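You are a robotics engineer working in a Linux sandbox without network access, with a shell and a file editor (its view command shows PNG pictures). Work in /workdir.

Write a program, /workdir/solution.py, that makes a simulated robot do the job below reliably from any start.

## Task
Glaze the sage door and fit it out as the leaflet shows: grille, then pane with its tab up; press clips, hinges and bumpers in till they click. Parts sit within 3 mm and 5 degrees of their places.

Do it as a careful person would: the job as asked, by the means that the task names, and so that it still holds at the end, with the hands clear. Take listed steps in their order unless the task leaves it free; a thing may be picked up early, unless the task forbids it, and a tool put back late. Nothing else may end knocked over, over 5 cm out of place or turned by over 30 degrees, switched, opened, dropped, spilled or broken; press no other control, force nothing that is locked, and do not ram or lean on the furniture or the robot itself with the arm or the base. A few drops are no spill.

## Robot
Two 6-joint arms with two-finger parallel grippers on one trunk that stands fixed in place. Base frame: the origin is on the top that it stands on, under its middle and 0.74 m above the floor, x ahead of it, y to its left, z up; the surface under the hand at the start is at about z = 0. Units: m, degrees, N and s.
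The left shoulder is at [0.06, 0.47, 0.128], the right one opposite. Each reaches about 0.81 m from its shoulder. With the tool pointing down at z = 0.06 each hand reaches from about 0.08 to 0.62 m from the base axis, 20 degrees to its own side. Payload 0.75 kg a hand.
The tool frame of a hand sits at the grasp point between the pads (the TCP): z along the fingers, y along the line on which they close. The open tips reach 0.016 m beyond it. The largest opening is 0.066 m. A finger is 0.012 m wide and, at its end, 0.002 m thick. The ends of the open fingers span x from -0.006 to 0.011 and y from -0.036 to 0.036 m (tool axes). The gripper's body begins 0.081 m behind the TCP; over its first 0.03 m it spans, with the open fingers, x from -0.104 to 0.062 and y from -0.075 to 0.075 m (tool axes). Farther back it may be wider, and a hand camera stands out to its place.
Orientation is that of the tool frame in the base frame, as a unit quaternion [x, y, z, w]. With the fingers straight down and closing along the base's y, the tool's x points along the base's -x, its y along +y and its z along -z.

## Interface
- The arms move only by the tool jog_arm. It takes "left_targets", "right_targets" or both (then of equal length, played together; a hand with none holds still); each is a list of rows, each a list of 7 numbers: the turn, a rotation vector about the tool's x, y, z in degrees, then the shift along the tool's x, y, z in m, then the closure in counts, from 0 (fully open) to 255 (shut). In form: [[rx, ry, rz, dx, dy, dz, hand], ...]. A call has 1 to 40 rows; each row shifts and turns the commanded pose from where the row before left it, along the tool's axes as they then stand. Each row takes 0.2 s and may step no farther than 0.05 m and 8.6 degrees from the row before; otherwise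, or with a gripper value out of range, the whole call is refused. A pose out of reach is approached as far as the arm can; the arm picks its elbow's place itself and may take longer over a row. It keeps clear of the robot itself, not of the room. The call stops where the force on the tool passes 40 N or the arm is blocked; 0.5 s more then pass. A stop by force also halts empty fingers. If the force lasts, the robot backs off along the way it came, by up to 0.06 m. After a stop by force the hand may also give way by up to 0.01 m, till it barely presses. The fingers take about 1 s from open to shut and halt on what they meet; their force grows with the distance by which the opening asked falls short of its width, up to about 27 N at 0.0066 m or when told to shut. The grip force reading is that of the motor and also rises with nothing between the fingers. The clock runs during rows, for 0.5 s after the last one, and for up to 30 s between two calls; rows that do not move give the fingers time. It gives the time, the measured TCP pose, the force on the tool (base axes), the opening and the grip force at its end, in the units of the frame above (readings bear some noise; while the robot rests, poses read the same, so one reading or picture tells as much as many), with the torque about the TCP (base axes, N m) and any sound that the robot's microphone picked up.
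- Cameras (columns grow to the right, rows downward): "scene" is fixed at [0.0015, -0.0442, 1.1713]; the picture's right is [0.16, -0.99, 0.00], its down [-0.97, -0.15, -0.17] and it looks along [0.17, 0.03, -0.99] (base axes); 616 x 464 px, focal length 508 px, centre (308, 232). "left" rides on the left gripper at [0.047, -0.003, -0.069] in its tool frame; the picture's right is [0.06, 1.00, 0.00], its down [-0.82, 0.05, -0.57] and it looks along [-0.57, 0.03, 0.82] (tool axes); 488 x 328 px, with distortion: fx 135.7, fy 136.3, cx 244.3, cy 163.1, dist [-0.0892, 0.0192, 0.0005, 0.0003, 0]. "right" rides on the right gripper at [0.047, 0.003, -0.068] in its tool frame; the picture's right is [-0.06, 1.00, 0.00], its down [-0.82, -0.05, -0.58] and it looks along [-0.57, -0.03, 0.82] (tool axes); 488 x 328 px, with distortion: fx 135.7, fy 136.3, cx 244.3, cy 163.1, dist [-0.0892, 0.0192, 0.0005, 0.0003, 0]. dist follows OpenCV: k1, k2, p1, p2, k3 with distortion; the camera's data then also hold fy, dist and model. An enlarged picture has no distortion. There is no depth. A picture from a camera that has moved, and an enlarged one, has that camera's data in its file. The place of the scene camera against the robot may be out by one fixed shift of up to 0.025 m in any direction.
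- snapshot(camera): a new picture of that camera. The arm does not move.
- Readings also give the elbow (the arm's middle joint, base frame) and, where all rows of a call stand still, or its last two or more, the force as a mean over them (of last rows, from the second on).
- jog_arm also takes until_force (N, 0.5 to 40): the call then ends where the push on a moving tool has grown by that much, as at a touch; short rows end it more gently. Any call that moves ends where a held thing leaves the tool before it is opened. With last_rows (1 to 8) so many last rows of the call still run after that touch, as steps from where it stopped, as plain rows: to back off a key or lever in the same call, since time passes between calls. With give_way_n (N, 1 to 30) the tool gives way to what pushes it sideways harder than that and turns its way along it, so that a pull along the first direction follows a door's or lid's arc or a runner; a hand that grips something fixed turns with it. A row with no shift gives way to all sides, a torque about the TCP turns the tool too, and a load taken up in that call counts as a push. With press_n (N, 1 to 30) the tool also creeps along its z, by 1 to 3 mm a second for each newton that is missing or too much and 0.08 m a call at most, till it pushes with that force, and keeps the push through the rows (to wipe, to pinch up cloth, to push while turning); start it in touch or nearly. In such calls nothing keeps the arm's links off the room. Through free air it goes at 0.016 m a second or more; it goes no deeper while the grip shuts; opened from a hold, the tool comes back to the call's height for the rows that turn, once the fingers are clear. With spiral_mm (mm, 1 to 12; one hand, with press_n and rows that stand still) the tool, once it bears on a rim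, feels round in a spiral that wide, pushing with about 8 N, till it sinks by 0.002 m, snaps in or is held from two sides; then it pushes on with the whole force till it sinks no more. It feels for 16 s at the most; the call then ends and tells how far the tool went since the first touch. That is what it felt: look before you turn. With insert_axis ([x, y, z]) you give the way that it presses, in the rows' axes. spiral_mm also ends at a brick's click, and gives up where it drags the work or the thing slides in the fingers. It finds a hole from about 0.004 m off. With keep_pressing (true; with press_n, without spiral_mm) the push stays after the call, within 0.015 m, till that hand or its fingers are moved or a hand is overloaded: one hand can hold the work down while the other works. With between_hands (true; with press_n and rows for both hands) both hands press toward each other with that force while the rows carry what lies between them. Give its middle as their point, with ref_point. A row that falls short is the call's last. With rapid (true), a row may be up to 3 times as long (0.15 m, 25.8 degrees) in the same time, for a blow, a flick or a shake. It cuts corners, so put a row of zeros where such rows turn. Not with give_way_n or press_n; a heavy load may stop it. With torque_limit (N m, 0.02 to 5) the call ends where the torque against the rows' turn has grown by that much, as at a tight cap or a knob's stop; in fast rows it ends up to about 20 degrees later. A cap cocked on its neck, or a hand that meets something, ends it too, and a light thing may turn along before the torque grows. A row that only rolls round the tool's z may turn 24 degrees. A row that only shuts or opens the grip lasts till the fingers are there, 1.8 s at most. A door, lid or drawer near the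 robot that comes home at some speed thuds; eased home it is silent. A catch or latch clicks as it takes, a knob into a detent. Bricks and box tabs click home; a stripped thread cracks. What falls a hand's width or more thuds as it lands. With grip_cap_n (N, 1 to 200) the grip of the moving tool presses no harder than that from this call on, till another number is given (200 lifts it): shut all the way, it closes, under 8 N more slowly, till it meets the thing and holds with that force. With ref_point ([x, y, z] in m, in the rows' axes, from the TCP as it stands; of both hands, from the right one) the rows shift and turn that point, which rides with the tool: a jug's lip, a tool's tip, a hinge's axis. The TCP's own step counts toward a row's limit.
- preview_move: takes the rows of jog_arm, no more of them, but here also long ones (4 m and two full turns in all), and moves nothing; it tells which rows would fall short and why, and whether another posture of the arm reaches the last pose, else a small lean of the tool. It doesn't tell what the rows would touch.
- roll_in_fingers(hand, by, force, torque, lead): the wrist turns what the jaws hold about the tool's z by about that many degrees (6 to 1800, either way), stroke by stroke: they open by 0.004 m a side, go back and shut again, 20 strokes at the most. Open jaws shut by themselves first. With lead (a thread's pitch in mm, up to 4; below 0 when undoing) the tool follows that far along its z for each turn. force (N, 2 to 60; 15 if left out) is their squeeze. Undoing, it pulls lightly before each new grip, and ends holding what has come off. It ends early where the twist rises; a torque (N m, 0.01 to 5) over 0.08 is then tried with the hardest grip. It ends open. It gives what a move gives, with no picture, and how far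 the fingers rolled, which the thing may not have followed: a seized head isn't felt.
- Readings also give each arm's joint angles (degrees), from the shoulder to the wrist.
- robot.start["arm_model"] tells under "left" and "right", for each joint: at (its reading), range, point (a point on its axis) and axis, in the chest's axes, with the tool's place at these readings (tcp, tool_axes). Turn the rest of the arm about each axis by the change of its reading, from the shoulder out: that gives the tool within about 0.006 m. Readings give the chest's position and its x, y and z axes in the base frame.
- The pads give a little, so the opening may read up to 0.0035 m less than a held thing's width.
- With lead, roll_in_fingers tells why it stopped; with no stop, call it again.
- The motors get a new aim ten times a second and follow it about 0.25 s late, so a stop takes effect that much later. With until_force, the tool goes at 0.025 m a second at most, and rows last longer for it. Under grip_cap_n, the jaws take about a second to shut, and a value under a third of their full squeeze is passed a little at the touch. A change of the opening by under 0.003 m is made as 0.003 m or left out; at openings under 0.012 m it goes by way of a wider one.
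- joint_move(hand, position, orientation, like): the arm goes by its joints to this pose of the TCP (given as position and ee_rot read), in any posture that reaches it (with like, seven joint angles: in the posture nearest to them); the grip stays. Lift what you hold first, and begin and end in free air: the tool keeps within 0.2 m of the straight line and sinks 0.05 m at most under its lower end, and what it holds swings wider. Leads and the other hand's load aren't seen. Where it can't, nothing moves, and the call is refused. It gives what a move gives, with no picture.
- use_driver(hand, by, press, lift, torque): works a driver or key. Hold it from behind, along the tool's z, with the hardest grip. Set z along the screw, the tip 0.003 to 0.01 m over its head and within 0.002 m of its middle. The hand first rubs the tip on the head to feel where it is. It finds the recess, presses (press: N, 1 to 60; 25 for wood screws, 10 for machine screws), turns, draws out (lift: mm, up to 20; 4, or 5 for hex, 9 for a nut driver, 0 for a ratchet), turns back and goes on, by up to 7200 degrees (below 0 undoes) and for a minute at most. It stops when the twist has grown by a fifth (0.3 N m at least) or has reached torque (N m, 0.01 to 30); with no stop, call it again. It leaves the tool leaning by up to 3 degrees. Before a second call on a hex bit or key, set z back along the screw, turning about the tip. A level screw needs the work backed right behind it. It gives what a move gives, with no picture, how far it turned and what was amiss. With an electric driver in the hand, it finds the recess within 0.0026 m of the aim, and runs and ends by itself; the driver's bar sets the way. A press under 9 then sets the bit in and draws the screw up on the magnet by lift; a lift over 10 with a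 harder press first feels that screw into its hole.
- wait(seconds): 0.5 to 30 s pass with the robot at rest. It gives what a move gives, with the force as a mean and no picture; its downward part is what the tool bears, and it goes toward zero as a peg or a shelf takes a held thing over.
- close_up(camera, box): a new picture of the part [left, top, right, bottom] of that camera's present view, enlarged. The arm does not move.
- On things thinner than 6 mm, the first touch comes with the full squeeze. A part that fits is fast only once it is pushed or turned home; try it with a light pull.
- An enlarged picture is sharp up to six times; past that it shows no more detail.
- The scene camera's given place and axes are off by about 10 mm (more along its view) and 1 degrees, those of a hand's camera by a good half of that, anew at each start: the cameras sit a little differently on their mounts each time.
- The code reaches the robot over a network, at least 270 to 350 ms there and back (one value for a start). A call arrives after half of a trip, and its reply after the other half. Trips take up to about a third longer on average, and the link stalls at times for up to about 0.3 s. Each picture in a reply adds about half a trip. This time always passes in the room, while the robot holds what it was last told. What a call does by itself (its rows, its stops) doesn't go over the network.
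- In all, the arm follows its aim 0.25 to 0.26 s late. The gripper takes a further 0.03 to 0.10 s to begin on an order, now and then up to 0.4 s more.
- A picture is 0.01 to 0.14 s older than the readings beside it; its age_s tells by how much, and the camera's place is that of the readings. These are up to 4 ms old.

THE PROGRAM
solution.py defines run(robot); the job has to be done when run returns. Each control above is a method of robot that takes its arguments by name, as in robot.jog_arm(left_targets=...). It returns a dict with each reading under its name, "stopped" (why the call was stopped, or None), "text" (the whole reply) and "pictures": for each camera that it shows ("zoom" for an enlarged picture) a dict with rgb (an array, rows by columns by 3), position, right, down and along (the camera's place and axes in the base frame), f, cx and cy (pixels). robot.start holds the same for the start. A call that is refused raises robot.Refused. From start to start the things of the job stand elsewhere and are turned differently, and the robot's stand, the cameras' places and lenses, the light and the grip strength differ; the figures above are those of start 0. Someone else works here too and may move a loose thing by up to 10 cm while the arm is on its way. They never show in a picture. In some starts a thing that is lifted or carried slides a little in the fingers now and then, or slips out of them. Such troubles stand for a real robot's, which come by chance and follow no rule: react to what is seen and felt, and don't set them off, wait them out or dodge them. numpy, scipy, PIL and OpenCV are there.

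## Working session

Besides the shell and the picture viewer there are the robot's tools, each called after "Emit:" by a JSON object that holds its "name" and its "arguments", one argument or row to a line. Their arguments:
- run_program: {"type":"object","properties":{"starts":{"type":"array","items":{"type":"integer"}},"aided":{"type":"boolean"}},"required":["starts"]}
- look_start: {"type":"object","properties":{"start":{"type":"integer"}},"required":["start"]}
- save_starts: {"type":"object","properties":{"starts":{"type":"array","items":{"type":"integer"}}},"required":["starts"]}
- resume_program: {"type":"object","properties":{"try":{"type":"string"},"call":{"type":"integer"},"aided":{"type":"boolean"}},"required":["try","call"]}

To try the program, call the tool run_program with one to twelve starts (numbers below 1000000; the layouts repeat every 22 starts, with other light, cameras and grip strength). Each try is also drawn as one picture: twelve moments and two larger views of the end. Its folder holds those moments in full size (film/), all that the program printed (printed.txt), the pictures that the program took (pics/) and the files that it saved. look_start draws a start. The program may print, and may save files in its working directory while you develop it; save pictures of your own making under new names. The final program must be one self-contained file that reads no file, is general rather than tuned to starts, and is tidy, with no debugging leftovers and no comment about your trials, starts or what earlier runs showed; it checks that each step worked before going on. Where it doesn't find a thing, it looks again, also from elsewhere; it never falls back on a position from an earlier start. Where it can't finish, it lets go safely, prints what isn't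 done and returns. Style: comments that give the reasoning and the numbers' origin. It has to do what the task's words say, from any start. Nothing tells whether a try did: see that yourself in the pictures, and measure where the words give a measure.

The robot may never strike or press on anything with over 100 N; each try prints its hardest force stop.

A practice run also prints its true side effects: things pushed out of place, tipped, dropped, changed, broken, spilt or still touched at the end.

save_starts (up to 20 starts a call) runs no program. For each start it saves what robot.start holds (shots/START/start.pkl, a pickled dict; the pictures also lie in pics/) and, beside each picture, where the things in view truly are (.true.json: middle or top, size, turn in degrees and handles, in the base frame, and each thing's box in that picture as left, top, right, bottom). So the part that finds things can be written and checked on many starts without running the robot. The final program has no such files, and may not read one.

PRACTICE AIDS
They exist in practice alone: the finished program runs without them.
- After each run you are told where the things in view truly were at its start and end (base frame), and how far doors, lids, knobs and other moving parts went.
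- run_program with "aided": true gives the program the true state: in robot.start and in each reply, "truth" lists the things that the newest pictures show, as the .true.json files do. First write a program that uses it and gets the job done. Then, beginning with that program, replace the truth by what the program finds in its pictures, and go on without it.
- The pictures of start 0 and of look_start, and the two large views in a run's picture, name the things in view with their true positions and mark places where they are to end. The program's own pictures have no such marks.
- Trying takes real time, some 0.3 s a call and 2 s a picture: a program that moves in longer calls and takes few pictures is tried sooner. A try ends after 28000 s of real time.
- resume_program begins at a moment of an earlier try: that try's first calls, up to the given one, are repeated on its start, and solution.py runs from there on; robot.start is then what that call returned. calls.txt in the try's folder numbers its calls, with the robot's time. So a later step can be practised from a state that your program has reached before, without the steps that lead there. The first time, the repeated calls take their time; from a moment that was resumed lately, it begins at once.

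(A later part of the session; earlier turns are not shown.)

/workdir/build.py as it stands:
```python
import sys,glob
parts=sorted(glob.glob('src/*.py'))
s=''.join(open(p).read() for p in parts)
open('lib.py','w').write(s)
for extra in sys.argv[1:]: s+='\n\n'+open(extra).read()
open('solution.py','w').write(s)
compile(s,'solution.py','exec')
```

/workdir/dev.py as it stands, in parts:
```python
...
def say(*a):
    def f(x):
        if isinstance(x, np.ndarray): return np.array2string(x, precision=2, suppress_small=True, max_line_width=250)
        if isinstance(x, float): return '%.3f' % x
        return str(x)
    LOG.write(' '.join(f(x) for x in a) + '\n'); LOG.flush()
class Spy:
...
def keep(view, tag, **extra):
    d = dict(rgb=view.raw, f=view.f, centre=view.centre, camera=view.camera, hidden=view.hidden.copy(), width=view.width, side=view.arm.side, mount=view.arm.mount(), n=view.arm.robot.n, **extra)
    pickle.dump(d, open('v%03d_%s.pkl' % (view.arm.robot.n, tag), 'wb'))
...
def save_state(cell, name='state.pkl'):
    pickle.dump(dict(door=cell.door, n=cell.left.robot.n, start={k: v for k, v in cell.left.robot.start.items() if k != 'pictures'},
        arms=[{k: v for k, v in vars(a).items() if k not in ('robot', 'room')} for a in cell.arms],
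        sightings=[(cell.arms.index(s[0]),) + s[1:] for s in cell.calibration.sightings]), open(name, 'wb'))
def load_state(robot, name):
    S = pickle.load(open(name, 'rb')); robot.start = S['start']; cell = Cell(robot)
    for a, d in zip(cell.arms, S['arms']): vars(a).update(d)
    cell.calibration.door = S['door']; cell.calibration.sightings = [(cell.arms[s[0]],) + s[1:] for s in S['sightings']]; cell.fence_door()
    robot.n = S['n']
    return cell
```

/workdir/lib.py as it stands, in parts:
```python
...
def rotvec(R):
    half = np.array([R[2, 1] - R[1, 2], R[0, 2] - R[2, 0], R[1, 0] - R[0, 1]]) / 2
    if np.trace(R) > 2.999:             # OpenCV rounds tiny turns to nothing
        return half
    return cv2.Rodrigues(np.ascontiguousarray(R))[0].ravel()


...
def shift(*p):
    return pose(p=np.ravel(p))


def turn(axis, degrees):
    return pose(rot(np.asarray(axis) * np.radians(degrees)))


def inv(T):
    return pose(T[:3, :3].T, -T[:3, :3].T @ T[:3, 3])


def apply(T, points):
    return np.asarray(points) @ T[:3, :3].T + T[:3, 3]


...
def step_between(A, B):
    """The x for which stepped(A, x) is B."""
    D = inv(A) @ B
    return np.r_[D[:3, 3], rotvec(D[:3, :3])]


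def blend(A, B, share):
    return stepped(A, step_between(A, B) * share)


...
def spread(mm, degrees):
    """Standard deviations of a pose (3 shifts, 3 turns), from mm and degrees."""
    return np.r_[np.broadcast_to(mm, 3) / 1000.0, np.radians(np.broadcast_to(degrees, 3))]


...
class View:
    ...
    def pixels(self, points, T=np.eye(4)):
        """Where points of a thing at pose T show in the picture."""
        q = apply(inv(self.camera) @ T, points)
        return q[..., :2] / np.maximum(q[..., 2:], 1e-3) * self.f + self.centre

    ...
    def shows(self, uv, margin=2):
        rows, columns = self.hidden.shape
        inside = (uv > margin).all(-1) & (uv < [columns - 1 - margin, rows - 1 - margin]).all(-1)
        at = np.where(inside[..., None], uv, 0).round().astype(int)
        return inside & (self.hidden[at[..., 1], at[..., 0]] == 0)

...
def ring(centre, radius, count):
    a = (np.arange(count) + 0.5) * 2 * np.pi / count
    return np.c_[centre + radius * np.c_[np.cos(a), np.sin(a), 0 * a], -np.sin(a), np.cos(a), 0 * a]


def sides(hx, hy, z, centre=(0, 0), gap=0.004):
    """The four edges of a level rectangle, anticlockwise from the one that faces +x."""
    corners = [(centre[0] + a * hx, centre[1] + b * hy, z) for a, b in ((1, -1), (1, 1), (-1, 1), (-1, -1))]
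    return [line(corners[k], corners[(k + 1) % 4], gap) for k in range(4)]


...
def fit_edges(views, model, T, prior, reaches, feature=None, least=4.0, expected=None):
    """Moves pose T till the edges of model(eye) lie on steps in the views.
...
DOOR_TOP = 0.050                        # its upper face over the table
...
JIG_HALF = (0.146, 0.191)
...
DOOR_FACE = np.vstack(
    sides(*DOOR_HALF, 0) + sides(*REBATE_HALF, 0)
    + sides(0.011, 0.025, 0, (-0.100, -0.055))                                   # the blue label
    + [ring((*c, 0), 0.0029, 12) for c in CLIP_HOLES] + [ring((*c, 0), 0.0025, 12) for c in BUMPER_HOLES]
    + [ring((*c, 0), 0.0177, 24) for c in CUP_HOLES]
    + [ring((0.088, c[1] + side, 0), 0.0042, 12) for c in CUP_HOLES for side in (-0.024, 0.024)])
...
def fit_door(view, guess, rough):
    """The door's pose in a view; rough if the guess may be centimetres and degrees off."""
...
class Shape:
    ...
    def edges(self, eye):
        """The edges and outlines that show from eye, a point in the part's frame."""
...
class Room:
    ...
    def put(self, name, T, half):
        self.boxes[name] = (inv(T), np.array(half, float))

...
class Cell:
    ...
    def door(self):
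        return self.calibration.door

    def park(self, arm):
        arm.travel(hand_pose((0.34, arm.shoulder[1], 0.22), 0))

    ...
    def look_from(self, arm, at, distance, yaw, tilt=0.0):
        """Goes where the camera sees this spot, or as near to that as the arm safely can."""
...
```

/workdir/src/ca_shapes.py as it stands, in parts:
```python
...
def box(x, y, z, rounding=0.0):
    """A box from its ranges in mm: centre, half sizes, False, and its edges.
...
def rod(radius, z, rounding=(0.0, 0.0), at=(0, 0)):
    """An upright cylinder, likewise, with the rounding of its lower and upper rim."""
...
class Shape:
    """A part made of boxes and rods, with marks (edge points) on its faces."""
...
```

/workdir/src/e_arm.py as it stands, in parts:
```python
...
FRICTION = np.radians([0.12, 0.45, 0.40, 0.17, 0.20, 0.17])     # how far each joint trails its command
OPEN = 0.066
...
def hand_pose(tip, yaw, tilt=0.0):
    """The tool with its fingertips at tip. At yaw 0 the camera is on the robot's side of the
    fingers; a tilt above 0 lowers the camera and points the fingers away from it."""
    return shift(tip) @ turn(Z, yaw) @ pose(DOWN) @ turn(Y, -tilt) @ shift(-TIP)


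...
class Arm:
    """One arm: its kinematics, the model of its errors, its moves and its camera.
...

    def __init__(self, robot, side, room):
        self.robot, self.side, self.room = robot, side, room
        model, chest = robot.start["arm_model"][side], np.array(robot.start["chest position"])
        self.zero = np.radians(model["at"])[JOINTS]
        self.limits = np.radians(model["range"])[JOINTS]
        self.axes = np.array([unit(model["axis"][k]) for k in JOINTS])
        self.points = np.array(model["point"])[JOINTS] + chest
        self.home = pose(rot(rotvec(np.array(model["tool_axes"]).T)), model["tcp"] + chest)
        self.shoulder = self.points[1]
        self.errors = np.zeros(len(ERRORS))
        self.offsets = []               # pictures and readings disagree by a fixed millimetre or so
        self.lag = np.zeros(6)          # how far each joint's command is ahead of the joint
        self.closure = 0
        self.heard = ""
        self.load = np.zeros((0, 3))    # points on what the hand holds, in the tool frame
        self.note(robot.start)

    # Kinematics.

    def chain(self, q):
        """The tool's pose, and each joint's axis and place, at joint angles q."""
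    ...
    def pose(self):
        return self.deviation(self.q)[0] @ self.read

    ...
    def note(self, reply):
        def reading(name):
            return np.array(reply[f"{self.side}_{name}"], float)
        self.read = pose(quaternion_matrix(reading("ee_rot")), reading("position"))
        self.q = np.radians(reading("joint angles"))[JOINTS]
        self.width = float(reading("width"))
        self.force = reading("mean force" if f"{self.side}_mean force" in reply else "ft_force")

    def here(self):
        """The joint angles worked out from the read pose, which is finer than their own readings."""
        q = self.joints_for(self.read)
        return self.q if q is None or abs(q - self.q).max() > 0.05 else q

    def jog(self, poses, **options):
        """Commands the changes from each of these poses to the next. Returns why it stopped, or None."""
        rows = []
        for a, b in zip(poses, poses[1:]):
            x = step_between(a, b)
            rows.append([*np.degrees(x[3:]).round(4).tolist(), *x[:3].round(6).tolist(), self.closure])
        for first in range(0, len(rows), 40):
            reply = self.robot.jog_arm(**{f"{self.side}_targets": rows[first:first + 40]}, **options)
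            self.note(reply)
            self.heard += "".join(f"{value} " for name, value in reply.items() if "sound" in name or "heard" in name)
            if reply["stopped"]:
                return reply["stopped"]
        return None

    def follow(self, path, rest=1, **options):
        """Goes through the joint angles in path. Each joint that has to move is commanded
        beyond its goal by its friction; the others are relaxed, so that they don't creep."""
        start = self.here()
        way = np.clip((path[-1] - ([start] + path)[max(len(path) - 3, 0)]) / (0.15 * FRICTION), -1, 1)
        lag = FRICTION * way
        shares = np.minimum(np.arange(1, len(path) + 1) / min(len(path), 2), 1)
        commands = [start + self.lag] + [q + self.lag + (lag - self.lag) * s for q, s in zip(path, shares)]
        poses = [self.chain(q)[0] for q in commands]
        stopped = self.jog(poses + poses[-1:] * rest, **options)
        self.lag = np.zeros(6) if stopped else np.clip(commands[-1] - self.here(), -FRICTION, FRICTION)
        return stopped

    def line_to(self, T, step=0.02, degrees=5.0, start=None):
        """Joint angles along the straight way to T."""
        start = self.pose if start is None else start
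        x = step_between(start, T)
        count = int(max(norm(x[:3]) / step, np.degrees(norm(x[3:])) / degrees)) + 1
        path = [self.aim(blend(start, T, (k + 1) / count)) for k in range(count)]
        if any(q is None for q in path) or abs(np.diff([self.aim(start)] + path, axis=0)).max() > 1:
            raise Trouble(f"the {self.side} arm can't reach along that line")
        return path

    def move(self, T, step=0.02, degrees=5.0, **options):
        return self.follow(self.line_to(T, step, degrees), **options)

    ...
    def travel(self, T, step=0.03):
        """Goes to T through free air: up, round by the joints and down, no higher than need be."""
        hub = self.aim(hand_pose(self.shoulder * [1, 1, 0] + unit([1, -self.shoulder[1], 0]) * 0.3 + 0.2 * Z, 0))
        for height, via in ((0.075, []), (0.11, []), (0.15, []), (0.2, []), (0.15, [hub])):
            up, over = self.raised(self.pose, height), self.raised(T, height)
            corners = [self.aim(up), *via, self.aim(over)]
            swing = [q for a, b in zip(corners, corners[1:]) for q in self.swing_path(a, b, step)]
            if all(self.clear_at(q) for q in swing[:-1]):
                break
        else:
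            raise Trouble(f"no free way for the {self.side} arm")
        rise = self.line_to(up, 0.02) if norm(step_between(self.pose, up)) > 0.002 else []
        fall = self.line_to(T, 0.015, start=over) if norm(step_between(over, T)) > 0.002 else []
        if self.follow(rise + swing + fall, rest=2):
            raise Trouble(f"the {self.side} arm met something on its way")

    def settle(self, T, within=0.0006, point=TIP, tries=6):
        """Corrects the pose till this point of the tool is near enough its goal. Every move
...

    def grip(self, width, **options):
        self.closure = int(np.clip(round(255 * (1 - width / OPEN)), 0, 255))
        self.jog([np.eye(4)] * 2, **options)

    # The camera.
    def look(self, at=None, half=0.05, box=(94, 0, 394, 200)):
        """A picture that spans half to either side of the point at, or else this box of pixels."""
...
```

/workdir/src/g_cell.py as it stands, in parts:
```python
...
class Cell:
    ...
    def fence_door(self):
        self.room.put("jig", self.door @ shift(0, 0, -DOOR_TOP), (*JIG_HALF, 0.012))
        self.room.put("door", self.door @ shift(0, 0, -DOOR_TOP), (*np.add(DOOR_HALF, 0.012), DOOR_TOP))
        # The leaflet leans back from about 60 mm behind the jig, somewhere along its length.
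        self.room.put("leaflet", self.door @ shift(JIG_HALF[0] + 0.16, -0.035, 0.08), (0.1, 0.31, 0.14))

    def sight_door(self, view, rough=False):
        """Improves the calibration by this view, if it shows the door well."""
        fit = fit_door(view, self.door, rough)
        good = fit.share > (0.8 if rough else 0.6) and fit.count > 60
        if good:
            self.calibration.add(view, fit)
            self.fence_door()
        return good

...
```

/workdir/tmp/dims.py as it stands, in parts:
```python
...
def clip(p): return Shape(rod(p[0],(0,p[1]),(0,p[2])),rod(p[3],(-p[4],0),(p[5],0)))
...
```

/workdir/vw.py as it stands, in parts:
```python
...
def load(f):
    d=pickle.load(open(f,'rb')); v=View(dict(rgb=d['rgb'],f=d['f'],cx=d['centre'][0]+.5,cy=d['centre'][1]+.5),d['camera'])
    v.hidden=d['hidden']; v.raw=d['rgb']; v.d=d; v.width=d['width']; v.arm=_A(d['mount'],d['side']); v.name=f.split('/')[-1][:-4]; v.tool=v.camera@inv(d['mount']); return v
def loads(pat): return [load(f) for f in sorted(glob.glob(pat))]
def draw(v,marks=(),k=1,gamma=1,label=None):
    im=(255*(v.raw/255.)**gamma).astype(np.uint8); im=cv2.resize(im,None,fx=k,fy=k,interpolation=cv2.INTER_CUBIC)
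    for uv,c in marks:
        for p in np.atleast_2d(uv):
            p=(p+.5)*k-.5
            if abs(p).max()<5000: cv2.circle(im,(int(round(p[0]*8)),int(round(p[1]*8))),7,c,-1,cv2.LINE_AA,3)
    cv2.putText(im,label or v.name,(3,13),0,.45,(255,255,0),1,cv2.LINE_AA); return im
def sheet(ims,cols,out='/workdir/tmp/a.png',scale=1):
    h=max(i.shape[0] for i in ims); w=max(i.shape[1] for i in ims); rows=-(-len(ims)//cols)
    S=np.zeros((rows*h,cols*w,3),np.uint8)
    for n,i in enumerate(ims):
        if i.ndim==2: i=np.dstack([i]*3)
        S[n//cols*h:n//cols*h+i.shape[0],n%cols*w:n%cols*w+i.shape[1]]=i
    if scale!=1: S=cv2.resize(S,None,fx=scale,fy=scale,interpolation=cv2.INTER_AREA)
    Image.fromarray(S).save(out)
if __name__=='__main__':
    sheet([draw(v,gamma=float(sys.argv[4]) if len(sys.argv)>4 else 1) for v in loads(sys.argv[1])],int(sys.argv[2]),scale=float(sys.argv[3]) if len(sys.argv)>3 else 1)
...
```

```bash
cd /workdir && python3 - <<'E'
p='/workdir/src/ca_shapes.py'; s=open(p).read()
s+='''
    def hide(self, view, T):
        for *_, e in self.solids:
            view.hide(e[:, :3] + e[:, 6:9] * e[:, 9:], T)


# All measured in close-ups from several sides, in mm. The origin of a fitting lies in the face
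# that meets the door, with its stem or cup along -z; that of grille and pane in their upper face.
GRILLE = Shape(*[box((-117, 117), (y - w, y + w), (-8, 0)) for y, w in ((-67.5, 4.5), (0, 7), (67.5, 4.5))],
               *[box((x - w, x + w), (-72, 72), (-8, 0)) for x, w in ((-112.5, 4.5), (-37.7, 7), (37.7, 7), (112.5, 4.5))])
PANE = Shape(box((-117, 117), (-72, 72), (-4, 0)), box((-18, 18), (-0.8, 0.8), (0, 26)),
             marks=np.vstack(sides(0.018, 0.024, 0.0002, gap=0.001)))
CLIP = Shape(rod(12, (0, 9), (0, 1.1)), rod(2.6, (-8.5, 0), (0.5, 0)))
BUMPER = Shape(rod(6.5, (0, 9), (0, 0.8)), rod(2.2, (-7, 0), (0.8, 0)))
HINGE = Shape(box((-4.5, 64.5), (-8.1, 8.1), (8, 23.6), 1.3), rod(17.5, (-10.7, 0.5)),
              box((-6.5, 6), (-6, 6), (-5, 12.8), 1.2),
              *[box((-18.5, -0.5), (y - 9, y + 9), (0, 1.2), 0.3) for y in (-24, 24)],
              *[rod(3.9, (-10, 0), (1, 0), (-9.5, y)) for y in (-24, 24)],
              marks=np.vstack([ring((x, 0, 0.0241), 0.0039, 14) for x in (0.024, 0.050)]
                              + [ring((-0.0095, y, 0.0018), 0.0036, 12) for y in (-0.024, 0.024)]
                              + [ring((0, 0, 0.0005), 0.0157, 40)]))
'''
open(p,'w').write(s)
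p='/workdir/src/e_arm.py'; s=open(p).read()
s=s.replace('''    def grip(self, width, **options):
        self.closure = int(np.clip(round(255 * (1 - width / OPEN)), 0, 255))
        self.jog([np.eye(4)] * 2, **options)
''','''    def grip(self, width, now=True, **options):
        """Sets the opening, at once or with the next move."""
        self.closure = int(np.clip(round(255 * (1 - width / OPEN)), 0, 255))
        if now:
            self.jog([np.eye(4)] * 2, **options)

    def downward(self):
        """Straight down, in the tool's axes."""
        return -self.pose[2, :3]

    def press(self, newtons, rows, **options):
        """Pushes straight down; the push stays on afterwards."""
        return self.jog([np.eye(4)] * (rows + 1), press_n=newtons, insert_axis=self.downward().tolist(), **options)

    def relax(self):
        """Takes a push off without moving: a stop on force puts the command back on the tool."""
        self.jog([shift(self.downward() * 0.002 * k) for k in range(4)], until_force=1.5)
        self.jog([np.eye(4)] * 3)
        self.lag = np.zeros(6)
''')
open(p,'w').write(s)
E
cat > exph.py <<'E'
def T6(T): return np.r_[T[:3,3]*1e3,np.degrees(rotvec(T[:3,:3]))]
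def D6(A,B): x=step_between(A,B); return np.r_[x[:3]*1e3,np.degrees(x[3:])]
def inspect(arm,shape,T,half,prior,tag,reaches=(16,11,7,4,3,2,1.5)):
    v=arm.look(T[:3,3],half) if half else arm.look()
    f=fit_edges([v],shape.edges,T,prior,reaches); keep(v,tag,T=f.T,T0=T)
    say(tag,arm.robot.n,'share',f.share,f.count,'moved',D6(T,f.T)); return f.T
def pick(arm,shape,T,g,opening,half,tag,back=.035):
    arm.grip(opening,False); arm.load=np.zeros((0,3))
    arm.travel(T@g@shift(0,0,-.075)); T=inspect(arm,shape,T,half,spread(4,4),tag+'1')
    arm.move(T@g@shift(0,0,-back)); T=inspect(arm,shape,T,half,spread(1.5,1.5),tag+'2',(7,4,3,2,1.5))
    arm.move(T@g@shift(0,0,-.012),.01); arm.settle(T@g@shift(0,0,-.012),.001)
    arm.move(T@g,.005); say('down',D6(T@g,arm.pose)); arm.settle(T@g,.001); say('settled',D6(T@g,arm.pose))
    arm.grip(0); say('width',arm.width,'after grip',D6(T@g,arm.pose)); held=inv(arm.pose)@T
    arm.move(shift(0,0,.03)@arm.pose,.01)
    held=inv(arm.pose)@inspect(arm,shape,arm.pose@held,half,spread(1.5,3),tag+'3',(10,7,4,3,2,1.5)); arm.load=apply(held,shape.points[::5])
    return held
def hover(cell,arm,shape,held,S,half,tag,h):
    arm.travel(shift(0,0,h)@S@inv(held))
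    held=inv(arm.pose)@inspect(arm,shape,arm.pose@held,half,spread(1.5,3),tag+'4',(10,7,4,3,2,1.5))
    v=arm.look(); shape.hide(v,arm.pose@held); f=fit_door(v,cell.door,False); keep(v,tag+'5',T=f.T); say('door',f.share,f.count,D6(cell.door,f.T),'at seat',D6(S,f.T@inv(cell.door)@S))
    return held,f.T@inv(cell.door)@S
def lower(arm,held,S,entry,depth):
    G=S@inv(held); pt=held[:3,3]
    arm.move(shift(0,0,entry+.006)@G,.01); say('  at +6',D6(S,arm.pose@held))
    arm.move(shift(0,0,entry+.002)@G,.005); arm.settle(shift(0,0,entry+.002)@G,.0006,pt); say('  at +2',D6(S,arm.pose@held),arm.robot.n)
    arm.move(shift(0,0,entry-depth)@G,.003,rest=2); say('  down',D6(S,arm.pose@held),arm.force,arm.robot.n)
E
cat > exp3.py <<'E'
def run(robot):
    robot=Spy(robot)
    try:
        cell=load_state(robot,'/workdir/runs/011_start16/state.pkl')
        R,L=cell.right,cell.left
        for tag,shape,T,g,op,z,entry in (('grille',GRILLE,shift(.431,.416,.029)@turn(Z,7),hand_pose((0,0,-.008),0),.034,-.004,.012),('pane',PANE,shift(.408,.59,.025)@turn(Z,7),hand_pose((0,0,.008),0),.022,0,.004)):
            held=pick(L,shape,T,g,op,None,tag)
            S=cell.door@shift(0,0,z)@turn(Z,-90)
            held,S=hover(cell,L,shape,held,S,None,tag,.05)
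            lower(L,held,S,entry,entry+.002)
            say('heard',L.heard); inspect(L,shape,L.pose@held,None,spread(1.5,2),tag+'6')
            L.grip(op); L.load=np.zeros((0,3)); L.move(shift(0,0,.04)@L.pose)
            cell.look_from(L,cell.door[:3,3],.13,-60); inspect(L,shape,S,None,spread(1.5,1),tag+'7',(4,3,2,1.5))
        cell.park(L)
        save_state(cell); say('saved at',robot.n)
        held=pick(R,CLIP,shift(.362,-.146,.0085),hand_pose((0,0,.0015),110),.038,.03,'clip')
        S=cell.door@shift(0,-.1245,0)
        held,S=hover(cell,R,CLIP,held,S,.03,'clip',.05)
        lower(R,held,S,.0085,.005)
        for F in (5,10,15,20,28):
            R.press(F,8); say('press',F,D6(S,R.pose@held),R.force,R.heard,robot.last['text'][:150])
        R.relax(); say('relaxed',D6(S,R.pose@held),R.force)
        R.grip(.038); R.load=np.zeros((0,3)); R.move(shift(0,0,.04)@R.pose); inspect(R,CLIP,S,.03,spread(1.5,2),'clip7')
    except Exception: say(traceback.format_exc()); print(traceback.format_exc()[-600:])
E
python3 build.py dev.py exph.py exp3.py
```

```text
(no output)
```

Emit:
{"name": "resume_program", "arguments": {
  "try": "011_start16",
  "call": 60
}}

```text
start 16: the program ran to its end; ended at 143 s after 11 calls; force stops 0; side effects: gd grille is still touched; picture: runs/013_start16/film.png
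truly, at the start (base frame, m): glazing grille middle [0.431, 0.416, 0.025], turned 7.0 degrees; acrylic pane middle [0.408, 0.59, 0.036], turned 7.0 degrees; glazing clip middle [0.138, 0.009, 0.009], turned 99.0 degrees; glazing clip middle [0.362, -0.146, 0.009], turned -3.0 degrees; glazing clip middle [0.139, 0.048, 0.009], turned -94.0 degrees; glazing clip middle [0.439, -0.123, 0.009], turned 74.0 degrees; press-in hinge middle [0.194, -0.267, 0.015], turned 128.0 degrees; press-in hinge middle [0.481, -0.299, 0.023], turned 168.0 degrees; stem bumper middle [0.423, -0.349, 0.015], turned -157.0 degrees; stem bumper middle [0.319, 0.046, 0.018], turned -29.0 degrees; sage door middle [0.335, 0.095, 0.04], turned -90.0 degrees; fittings board middle [0.354, -0.262, 0.014], turned -80.0 degrees; leaflet middle [0.653, 0.089, 0.133], turned -90.0 degrees; glazing rest middle [0.42, 0.503, 0.011], turned -83.0 degrees
truly, at the end (base frame, m): glazing grille middle [0.43, 0.415, 0.053], turned 7.0 degrees; acrylic pane middle [0.408, 0.59, 0.036], turned 7.0 degrees; glazing clip middle [0.138, 0.009, 0.009], turned 99.0 degrees; glazing clip middle [0.362, -0.146, 0.009], turned -3.0 degrees; glazing clip middle [0.139, 0.048, 0.009], turned -94.0 degrees; glazing clip middle [0.439, -0.123, 0.009], turned 74.0 degrees; press-in hinge middle [0.194, -0.267, 0.015], turned 128.0 degrees; press-in hinge middle [0.481, -0.299, 0.023], turned 168.0 degrees; stem bumper middle [0.423, -0.349, 0.015], turned -157.0 degrees; stem bumper middle [0.319, 0.046, 0.018], turned -29.0 degrees; glazing rest middle [0.42, 0.503, 0.011], turned -83.0 degrees; fittings board middle [0.354, -0.262, 0.014], turned -80.0 degrees; sage door middle [0.335, 0.095, 0.04], turned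 -90.0 degrees; leaflet middle [0.653, 0.089, 0.133], turned -90.0 degrees
Traceback (most recent call last):
  File "solution.py", line 1012, in run
    held,S=hover(cell,L,shape,held,S,None,tag,.05)
           ~~~~~^^^^^^^^^^^^^^^^^^^^^^^^^^^^^^^^^^
  File "solution.py", line 993, in hover
    arm.travel(shift(0,0,h)@S@inv(held))
    ~~~~~~~~~~^^^^^^^^^^^^^^^^^^^^^^^^^^
  File "solution.py", line 682, in travel
    raise Trouble(f"no free way for the {self.side} arm")
<run_path>.Trouble: no free way for the left arm
```

```bash
cd /workdir && cat runs/013_start16/log.txt | head -8; python3 - <<'E'
import json,glob,numpy as np
for s in range(22):
    T={}
    for f in glob.glob(f'shots/{s}/**/*.true.json',recursive=True):
        for t in json.load(open(f))['things']: T[t['name']]=t
    if s==0: print({k:(t['size'],t['foot_top_z']) for k,t in T.items()})
    if 'leaflet' in T:
        t=T['leaflet']; a=np.radians(t['yaw']); u=np.array([np.cos(a),np.sin(a)]); n=np.array([-u[1],u[0]]); c=np.array(t['centre'][:2])-T['sage door']['centre'][:2]
        print(s,[(c+k*u*t['size'][0]/2-n*t['size'][1]/2).round(3).tolist() for k in(-1,1)],end='; ')
E
```

```text
grille1 62 share 0.971 560 moved [-0.61  0.34  0.53 -0.06  0.15  0.52]
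grille2 64 share 0.945 399 moved [-0.18  0.08 -0.   -0.05 -0.2  -0.04]
down [-0.52 -0.1   2.15 -0.01  0.14 -0.08]
settled [ 0.5  -0.17  1.24  0.1   0.15 -0.3 ]
width 0.013 after grip [ 0.18 -0.    0.84 -0.01  0.03 -0.65]
grille3 71 share 0.790 230 moved [ 0.19 -0.37 -0.04  0.06 -0.01  0.09]
Traceback (most recent call last):
  File "solution.py", line 1012, in run
{'glazing grille': ([0.234, 0.144, 0.008], [0.021, 0.029]), 'acrylic pane': ([0.234, 0.144, 0.03], [0.021, 0.051]), 'glazing clip': ([0.024, 0.024, 0.018], [0.0, 0.018]), 'press-in hinge': ([0.066, 0.085, 0.035], [-0.009, 0.054]), 'stem bumper': ([0.013, 0.013, 0.016], [0.008, 0.023]), 'sage door': ([0.33, 0.24, 0.02], [0.03, 0.05]), 'fittings board': ([0.21, 0.26, 0.028], [0.0, 0.028]), 'leaflet': ([0.42, 0.193, 0.265], [0.0, 0.265])}
0 [[0.179, 0.07], [0.23, -0.347]]; 1 [[0.193, 0.225], [0.229, -0.194]]; 2 [[0.178, 0.256], [0.229, -0.161]]; 3 [[0.204, 0.266], [0.219, -0.154]]; 4 [[0.211, 0.26], [0.189, -0.16]]; 5 [[0.203, 0.099], [0.218, -0.321]]; 7 [[0.183, 0.159], [0.205, -0.261]]; 11 [[0.219, 0.136], [0.19, -0.283]]; 13 [[0.209, 0.207], [0.194, -0.213]]; 14 [[0.182, 0.092], [0.241, -0.324]]; 15 [[0.189, 0.199], [0.167, -0.221]]; 16 [[0.222, 0.204], [0.222, -0.216]]; 17 [[0.185, 0.226], [0.221, -0.193]]; 18 [[0.209, 0.169], [0.224, -0.251]]; 19 [[0.211, 0.099], [0.218, -0.321]]; 21 [[0.206, 0.088], [0.17, -0.331]]; 
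```

```bash
cd /workdir && python3 - <<'E'
p='/workdir/src/g_cell.py'; s=open(p).read()
a=s.index("        # The leaflet leans"); b=s.index("    def sight_door")
s=s[:a]+'''        # The leaflet stands at least 20 mm behind the jig, somewhere along it, and leans back by 33 degrees.
        foot = self.door @ shift(JIG_HALF[0] + 0.02, -0.04, -DOOR_TOP)
        self.room.put("leaflet", foot @ turn(Y, 33) @ shift(0.05, 0, 0.16), (0.05, 0.31, 0.16))

'''+s[b:]
open(p,'w').write(s)
E
python3 build.py dev.py exph.py exp3.py
```

```text
(no output)
```

Emit:
{"name": "resume_program", "arguments": {
  "try": "011_start16",
  "call": 60
}}

```text
start 16: the program ran to its end; ended at 268 s after 86 calls; force stops 0; side effects: none; picture: runs/014_start16/film.png
truly, at the start (base frame, m): glazing grille middle [0.431, 0.416, 0.025], turned 7.0 degrees; acrylic pane middle [0.408, 0.59, 0.036], turned 7.0 degrees; glazing clip middle [0.138, 0.009, 0.009], turned 99.0 degrees; glazing clip middle [0.362, -0.146, 0.009], turned -3.0 degrees; glazing clip middle [0.139, 0.048, 0.009], turned -94.0 degrees; glazing clip middle [0.439, -0.123, 0.009], turned 74.0 degrees; press-in hinge middle [0.194, -0.267, 0.015], turned 128.0 degrees; press-in hinge middle [0.481, -0.299, 0.023], turned 168.0 degrees; stem bumper middle [0.423, -0.349, 0.015], turned -157.0 degrees; stem bumper middle [0.319, 0.046, 0.018], turned -29.0 degrees; sage door middle [0.335, 0.095, 0.04], turned -90.0 degrees; fittings board middle [0.354, -0.262, 0.014], turned -80.0 degrees; leaflet middle [0.653, 0.089, 0.133], turned -90.0 degrees; glazing rest middle [0.42, 0.503, 0.011], turned -83.0 degrees
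truly, at the end (base frame, m): glazing grille middle [0.336, 0.095, 0.041], turned -90.0 degrees; acrylic pane middle [0.336, 0.094, 0.063], turned -90.0 degrees; glazing clip middle [0.138, 0.009, 0.009], turned 99.0 degrees; glazing clip middle [0.336, -0.03, 0.052], turned -3.0 degrees; glazing clip middle [0.139, 0.048, 0.009], turned -94.0 degrees; glazing clip middle [0.439, -0.123, 0.009], turned 74.0 degrees; press-in hinge middle [0.194, -0.267, 0.015], turned 128.0 degrees; press-in hinge middle [0.481, -0.299, 0.023], turned 168.0 degrees; stem bumper middle [0.319, 0.046, 0.018], turned -29.0 degrees; sage door middle [0.335, 0.094, 0.04], turned -90.0 degrees; glazing rest middle [0.42, 0.503, 0.011], turned -83.0 degrees; fittings board middle [0.354, -0.262, 0.014], turned -80.0 degrees; leaflet middle [0.653, 0.089, 0.133], turned -90.0 degrees
```

```bash
cd /workdir; cat runs/014_start16/log.txt
```

```text
grille1 62 share 0.971 560 moved [-0.61  0.34  0.53 -0.06  0.15  0.52]
grille2 64 share 0.945 399 moved [-0.18  0.08 -0.   -0.05 -0.2  -0.04]
down [-0.52 -0.1   2.15 -0.01  0.14 -0.08]
settled [ 0.5  -0.17  1.24  0.1   0.15 -0.3 ]
width 0.013 after grip [ 0.18 -0.    0.84 -0.01  0.03 -0.65]
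grille3 71 share 0.784 228 moved [ 0.19 -0.38 -0.04  0.05 -0.01  0.09]
grille4 73 share 0.812 238 moved [ 0.12  0.39 -0.01  0.04 -0.05  0.11]
door 0.940 126 [ 0.1   0.04  0.39  0.08 -0.02  0.01] at seat [-0.05  0.1   0.39  0.02  0.08  0.01]
  at +6 [-1.74  0.62 16.08  0.13  0.55  0.09]
  at +2 [-0.76 -0.82 16.38 -0.19 -0.11  0.09] 82
  down [-0.54  0.38  2.22  0.56 -0.33 -0.37] [-0.04  0.    2.23] 83
heard 
grille6 84 share 0.858 248 moved [ 0.05 -0.33  0.04 -0.33  1.44  0.32]
grille7 88 share 0.889 769 moved [-0.33  0.45 -1.14 -0.12  0.01  0.04]
pane1 90 share 0.967 323 moved [-0.31  0.76 -0.4  -0.05  0.19  0.58]
pane2 92 share 0.959 279 moved [-0.08 -0.09 -0.13 -0.01 -0.03 -0.01]
down [-0.58  0.6  -2.1  -0.28 -0.28  0.14]
settled [ 0.26  0.4   0.3  -0.07  0.08  0.13]
width 0.001 after grip [ 0.68  0.16  1.39  0.05  0.08 -0.09]
pane3 101 share 1.000 179 moved [-0.14  0.17 -0.15 -0.05 -0.23  0.09]
pane4 103 share 0.674 126 moved [-0.28 -0.32 -3.44 -2.13 -0.34 -0.42]
door 0.909 80 [ 0.12  0.04  0.2   0.05 -0.09  0.01] at seat [-0.04  0.12  0.2   0.09  0.05  0.01]
  at +6 [-2.63  1.32  7.08 -0.15  0.95  0.07]
  at +2 [-0.15 -0.76  5.05 -0.14  0.15 -0.02] 112
  down [ 0.68  0.54  4.22  0.52 -0.17  0.06] [-3.57  5.43 17.69] 113
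heard 
pane6 114 share 0.824 155 moved [ 0.36  0.22 -1.22  0.08  0.28 -0.04]
pane7 118 share 0.934 353 moved [ 1.26  0.6   2.99 -0.62  0.32 -0.04]
saved at 119
clip1 121 share 0.833 65 moved [ 0.72  0.87  0.43  1.8   0.19 -0.46]
clip2 123 share 0.731 57 moved [ 0.45  0.14 -0.29  0.08 -0.01  0.16]
down [-0.02 -0.48 -0.67  0.25 -0.02 -0.19]
settled [-0.02 -0.48 -0.67  0.25 -0.02 -0.19]
width 0.022 after grip [ 0.32 -0.14  0.43  0.26 -0.01 -0.19]
clip3 130 share 0.810 34 moved [ 0.19  0.64 -0.21  0.81  0.15  0.01]
clip4 132 share 0.643 27 moved [ 0.06 -0.04 -0.54 -0.23  0.63 -0.01]
door 0.829 203 [ 0.39 -0.88  0.16  0.07  0.09  0.02] at seat [ 0.44 -0.88  0.01  0.07  0.09  0.02]
  at +6 [ 0.56  2.18 18.86  0.45 -0.31  0.04]
  at +2 [-0.07  0.45 10.14  0.1  -0.2   0.18] 135
  down [ 0.06  0.59  2.74  0.2  -0.27 -0.24] [0.88 1.55 1.73] 136
press 5 [-0.11  0.32  0.55  0.14 -0.36 -0.25] [-0.64 -0.28  6.49]  time: 252.0
left_position: [0.3406, 0.47, 0.234]
left_ee_rot: [-0.014, 1.0, -0.005, 0.003]
left_ft_force: [-0.5, -0.5, -1.3]
left_mean force: [-0.38, 
press 10 [ 0.35  0.9   0.36  0.42 -0.55 -0.25] [-1.31 -0.99 10.66]  time: 254.4
left_position: [0.3407, 0.4699, 0.2343]
left_ee_rot: [-0.014, 1.0, -0.005, 0.003]
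left_ft_force: [0.0, 0.4, -1.1]
left_mean force: [-0.07,
press 15 [ 0.41  0.83  0.27  0.61 -0.68 -0.25] [-1.69 -1.79 15.41]  time: 256.9
left_position: [0.3407, 0.4699, 0.2345]
left_ee_rot: [-0.014, 1.0, -0.005, 0.003]
left_ft_force: [0.7, -1.6, -0.6]
left_mean force: [-0.14
press 20 [ 0.43  0.96  0.17  0.96 -0.78 -0.25] [-3.11 -4.26 19.88]  time: 259.3
left_position: [0.3407, 0.4699, 0.2346]
left_ee_rot: [-0.014, 1.0, -0.005, 0.003]
left_ft_force: [0.5, 0.3, -0.5]
left_mean force: [0.13, 
press 28 [ 0.7   1.22 -0.32  1.25 -0.97 -0.25] [-6.01 -8.44 28.25]  time: 261.8
left_position: [0.3408, 0.4699, 0.2347]
left_ee_rot: [-0.014, 1.0, -0.005, 0.003]
left_ft_force: [-0.4, 0.0, -0.5]
left_mean force: [0.14,
relaxed [ 0.22  1.3   0.29  1.35 -1.03 -0.25] [0.75 1.4  3.68]
clip7 146 share 0.740 57 moved [ 0.2   0.86  0.65  2.6  -0.26  0.9 ]
```

```bash
cd /workdir && cat > show.py <<'E'
import sys
from vw import *
import lib
SH=dict(grille=GRILLE,pane=PANE,clip=CLIP,bumper=BUMPER,hinge=HINGE)
def overlay(v,k=1):
    m=[]; sh=[s for n,s in SH.items() if n in v.name]
    T=v.d.get('T')
    if T is not None:
        e=DOOR_FACE if (v.name.endswith('5') or 'door' in v.name or not sh) else sh[0].edges(apply(inv(T),v.camera[:3,3]))
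        uv=v.pixels(e[:,:3],T); m=[(uv[v.shows(uv)],(255,0,0))]
    return draw(v,m,k)
if __name__=='__main__':
    V=[v for p in sys.argv[3:] for v in loads(p)]
    sheet([overlay(v) for v in V],int(sys.argv[1]),scale=float(sys.argv[2]))
E
python3 show.py 3 1 'runs/014_start16/v*grille[46].pkl' 'runs/014_start16/v*pane[34567].pkl' 'runs/014_start16/v*clip[2457].pkl'; grep -v close_up runs/014_start16/mycalls.txt | sed -e "s/'left_mean force.*//" | sed -n '12,60p' | cut -c1-170 | head -0
```

```text
(no output)
```

View /workdir/tmp/a.png

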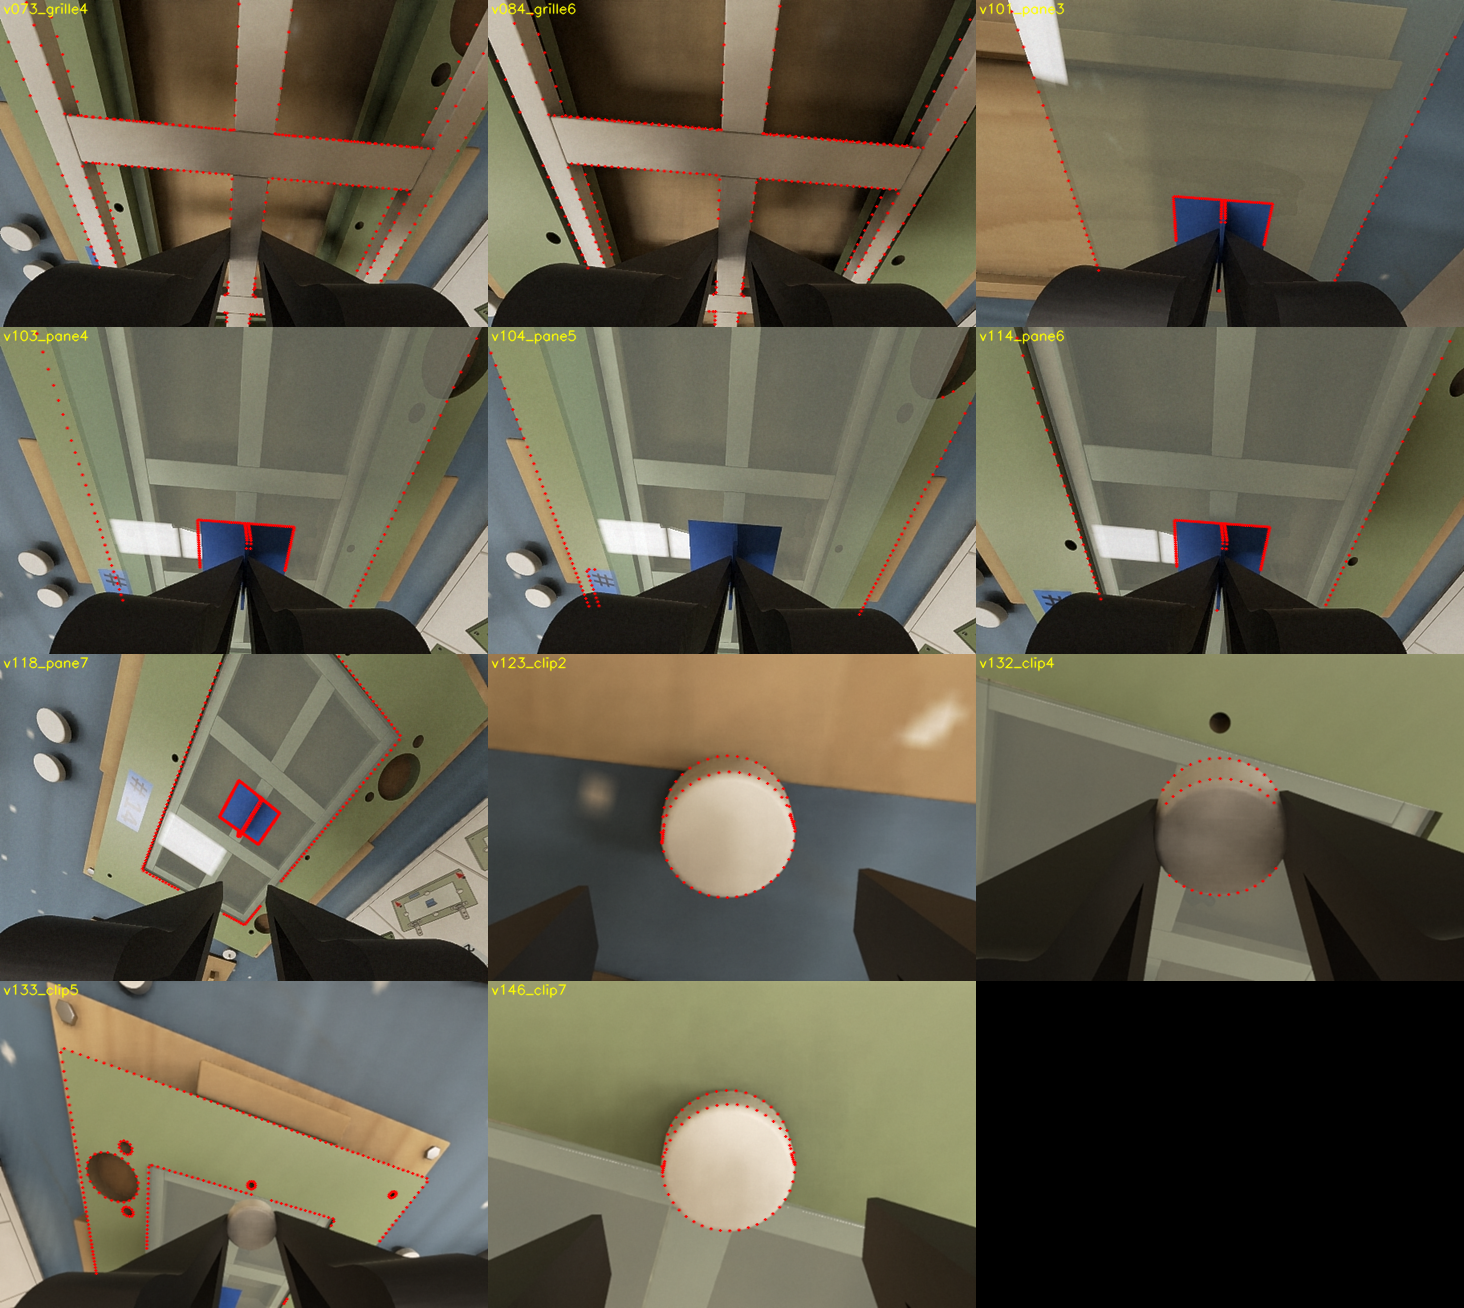

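```bash
cd /workdir && python3 - <<'E'
p='/workdir/src/e_arm.py'; s=open(p).read()
s=s.replace('''        self.lag = np.zeros(6)          # how far each joint's command is ahead of the joint
''','')
s=s.replace('''        self.note(robot.start)

''','''        self.note(robot.start)
        self.command = self.read        # the pose that the motors have been told, as far as known
        self.doubt = 1.0                # its variance, as a share of one move's scatter

''',1)
a=s.index("    def jog(self"); b=s.index("    def line_to")
s=s[:a]+'''    def jog(self, poses, **options):
        """Commands these read poses, one a row. Returns why it stopped, or None."""
        rows = []
        for a, b in zip([self.command] + poses, poses):
            x = step_between(a, b)
            rows.append([*np.degrees(x[3:]).round(5).tolist(), *x[:3].round(7).tolist(), self.closure])
        for first in range(0, len(rows), 40):
            reply = self.robot.jog_arm(**{f"{self.side}_targets": rows[first:first + 40]}, **options)
            self.note(reply)
            self.heard += "".join(f"{value} " for name, value in reply.items() if "sound" in name or "heard" in name)
            if reply["stopped"]:        # a stop puts the command back on the tool
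                self.command, self.doubt = self.read, 4.0
                return reply["stopped"]
        self.command = poses[-1]
        return None

    def follow(self, path, touching=False, **options):
        """Goes through the joint angles in path.

        Each joint is led by its friction while it moves, and then relaxed so that it doesn't
        creep on. Unless the tool may be touching something, what it misses by corrects the
        estimate of the command."""
        steps = np.diff([self.here()] + path, axis=0)
        led = [self.chain(q + FRICTION * np.clip(step / (0.1 * FRICTION), -1, 1))[0] for q, step in zip(path, steps)]
        goal = self.chain(path[-1])[0]
        stopped = self.jog(led + led[-1:] * self.dwell + [goal], **options)
        if not stopped and not touching:
            gain = self.doubt / (self.doubt + 1)
            self.command, self.doubt = blend(goal, self.read, gain), gain + 0.08
        return stopped

'''+s[b:]
s=s.replace("if self.follow(rise + swing + fall, rest=2):","if self.follow(rise + swing + fall):")
s=s.replace("self.jog([np.eye(4)] * 2, **options)","self.jog([self.command], **options)")
s=s.replace("self.jog([np.eye(4)] * (rows + 1), press_n","self.jog([self.command] * rows, press_n")
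s=s.replace('''        self.jog([shift(self.downward() * 0.002 * k) for k in range(4)], until_force=1.5)
        self.jog([np.eye(4)] * 3)
        self.lag = np.zeros(6)
''','''        self.jog([shift(0, 0, -0.002 * k) @ self.command for k in (1, 2, 3)], until_force=1.5)
        self.jog([self.command] * 2)
''')
s=s.replace("    def __init__(self, robot, side, room):","    dwell = 2\n\n    def __init__(self, robot, side, room):")
open(p,'w').write(s)
E
cat > exp4.py <<'E'
def run(robot):
    robot=Spy(robot); log=[]
    try:
        cell=load_state(robot,'/workdir/runs/011_start16/state.pkl')
        R,L=cell.right,cell.left; rng=np.random.default_rng(0)
        for a in cell.arms: a.command=a.read
        fo=Arm.follow
        def follow(s,path,**k):
            q0=s.here(); c0=s.command; r=fo(s,path,**k); log.append(dict(side=s.side,dwell=s.dwell,q0=q0,path=path,q=s.here(),read=s.read,goal=s.chain(path[-1])[0],c0=c0,c1=s.command,F=s.force,t=time.time())); return r
        Arm.follow=follow
        for n in range(12):
            a=R; a.dwell=(1,2,4)[n%3]
            T=hand_pose((rng.uniform(.2,.42),rng.uniform(-.45,-.08),.075),rng.uniform(-60,120),rng.choice([0,0,25]))
            a.travel(shift(0,0,.05)@T); a.move(shift(0,0,.015)@T,.01); a.move(shift(0,0,.004)@T,.005)
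            for k in range(4): a.move(shift(0,0,.004)@T)
            a.move(shift(0,0,-.003)@T,.003)
            p=a.read; a.jog([a.command]*5); log[-1]['creep']=step_between(p,a.read)
        a.travel(hand_pose((.335,-.05,.07),90)); a.grip(0); a.move(hand_pose((.335,-.05,.04),90),.003,until_force=5); say(robot.last['stopped'])
    except Exception: say(traceback.format_exc()); print(traceback.format_exc()[-600:])
    pickle.dump(log,open('log.pkl','wb'))
E
python3 build.py dev.py exph.py exp4.py
```

```text
(no output)
```

Emit:
{"name": "resume_program", "arguments": {
  "try": "011_start16",
  "call": 60
}}

```text
start 16: the program ran to its end; ended at 376 s after 111 calls; force stops 0; side effects: gd door is still touched; picture: runs/015_start16/film.png
truly, at the start (base frame, m): glazing grille middle [0.431, 0.416, 0.025], turned 7.0 degrees; acrylic pane middle [0.408, 0.59, 0.036], turned 7.0 degrees; glazing clip middle [0.138, 0.009, 0.009], turned 99.0 degrees; glazing clip middle [0.362, -0.146, 0.009], turned -3.0 degrees; glazing clip middle [0.139, 0.048, 0.009], turned -94.0 degrees; glazing clip middle [0.439, -0.123, 0.009], turned 74.0 degrees; press-in hinge middle [0.194, -0.267, 0.015], turned 128.0 degrees; press-in hinge middle [0.481, -0.299, 0.023], turned 168.0 degrees; stem bumper middle [0.423, -0.349, 0.015], turned -157.0 degrees; stem bumper middle [0.319, 0.046, 0.018], turned -29.0 degrees; sage door middle [0.335, 0.095, 0.04], turned -90.0 degrees; fittings board middle [0.354, -0.262, 0.014], turned -80.0 degrees; leaflet middle [0.653, 0.089, 0.133], turned -90.0 degrees; glazing rest middle [0.42, 0.503, 0.011], turned -83.0 degrees
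truly, at the end (base frame, m): glazing grille middle [0.431, 0.416, 0.025], turned 7.0 degrees; acrylic pane middle [0.408, 0.59, 0.036], turned 7.0 degrees; glazing clip middle [0.138, 0.009, 0.009], turned 99.0 degrees; glazing clip middle [0.362, -0.146, 0.009], turned -3.0 degrees; glazing clip middle [0.139, 0.048, 0.009], turned -94.0 degrees; glazing clip middle [0.439, -0.123, 0.009], turned 74.0 degrees; press-in hinge middle [0.194, -0.267, 0.015], turned 128.0 degrees; press-in hinge middle [0.481, -0.299, 0.023], turned 168.0 degrees; stem bumper middle [0.319, 0.046, 0.018], turned -29.0 degrees; sage door middle [0.335, 0.095, 0.04], turned -90.0 degrees; fittings board middle [0.354, -0.262, 0.014], turned -80.0 degrees; glazing rest middle [0.42, 0.503, 0.011], turned -83.0 degrees; leaflet middle [0.653, 0.089, 0.133], turned -90.0 degrees
```

```bash
cd /workdir; cat runs/015_start16/log.txt; cat > tmp/pos.py <<'E'
import pickle,sys; sys.path[:0]=['.']
from lib import *
np.set_printoptions(precision=2,suppress=True,linewidth=200)
L=pickle.load(open(sys.argv[1]+'/log.pkl','rb'))[:96]
E=np.array([(l['read'][:3,3]-l['goal'][:3,3])*1e3 for l in L]).reshape(12,8,3)
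for d in range(3): print('dwell',L[d*8]['dwell'],'rms by step xy',np.sqrt((E[d::3,:,:2]**2).sum(2).mean(0)),'z',np.sqrt((E[d::3,:,2]**2).mean(0)),'mean z',E[d::3,:,2].mean(0))
print('creep',np.array([l['creep'][:3]*1e3 for l in L if 'creep' in l]).std(0))
for d in range(3):
  for kind,idx in (('big',(0,1,2,7)),('small',(3,4,5,6))):
    S=[l for i,l in enumerate(L) if i%8 in idx and (i//8)%3==d]
    way=np.array([np.sign(l['path'][-1]-([l['q0']]+l['path'])[-2]) for l in S]); e=np.degrees([l['q']-l['path'][-1] for l in S])
    print(d,kind,'overshoot deg',(way*e).mean(0),'sd',(way*e).std(0))
print('force',np.array([l['F'] for l in L]).std(0),'time/call',(L[-1]['t']-L[0]['t'])/len(L))
E
python3 tmp/pos.py runs/015_start16
```

```text
stopped in row 9 (right hand): the force on the tool changed by as much as was asked; the commanded pose now lies on the row's line, as far along as the tool got
dwell 1 rms by step xy [3.8  3.95 3.74 3.98 4.46 4.76 4.76 5.65] z [0.65 4.49 4.35 3.11 1.26 0.5  0.31 0.59] mean z [-0.05  2.86  2.26  1.39  0.24 -0.34 -0.19 -0.23]
dwell 2 rms by step xy [14.4   9.36  7.15  5.38  4.32  3.32  2.1   2.29] z [1.59 1.39 1.36 1.88 1.34 1.05 1.3  2.22] mean z [ 0.51  0.14  0.17 -0.45 -0.18 -0.43 -0.38  1.48]
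dwell 4 rms by step xy [1.84 1.17 1.08 1.07 0.8  0.97 0.69 0.81] z [1.14 0.42 0.76 0.69 0.52 0.42 0.44 0.81] mean z [-0.53 -0.21 -0.19  0.03 -0.19 -0.27  0.26  0.48]
creep [0.1  0.08 0.13]
0 big overshoot deg [-0.27 -0.09 -0.11 -0.12 -0.3  -1.72] sd [0.45 0.28 0.35 0.23 0.7  3.02]
0 small overshoot deg [-0.25 -0.13 -0.06 -0.09 -0.33 -2.11] sd [0.41 0.12 0.15 0.12 0.76 3.63]
1 big overshoot deg [-0.28 -1.02 -1.42 -0.36 -1.   -0.11] sd [0.55 2.29 2.79 0.56 1.86 0.97]
1 small overshoot deg [-0.13 -0.58 -0.63 -0.19 -0.44 -0.16] sd [0.21 0.82 1.19 0.28 0.86 0.42]
2 big overshoot deg [ 0.    0.01 -0.01 -0.01  0.05 -0.05] sd [0.11 0.23 0.26 0.4  0.26 0.39]
2 small overshoot deg [-0.03 -0.01 -0.01  0.01 -0.04 -0.05] sd [0.06 0.12 0.13 0.29 0.17 0.33]
force [0.91 1.11 0.71] time/call 1.2391495034098625
```

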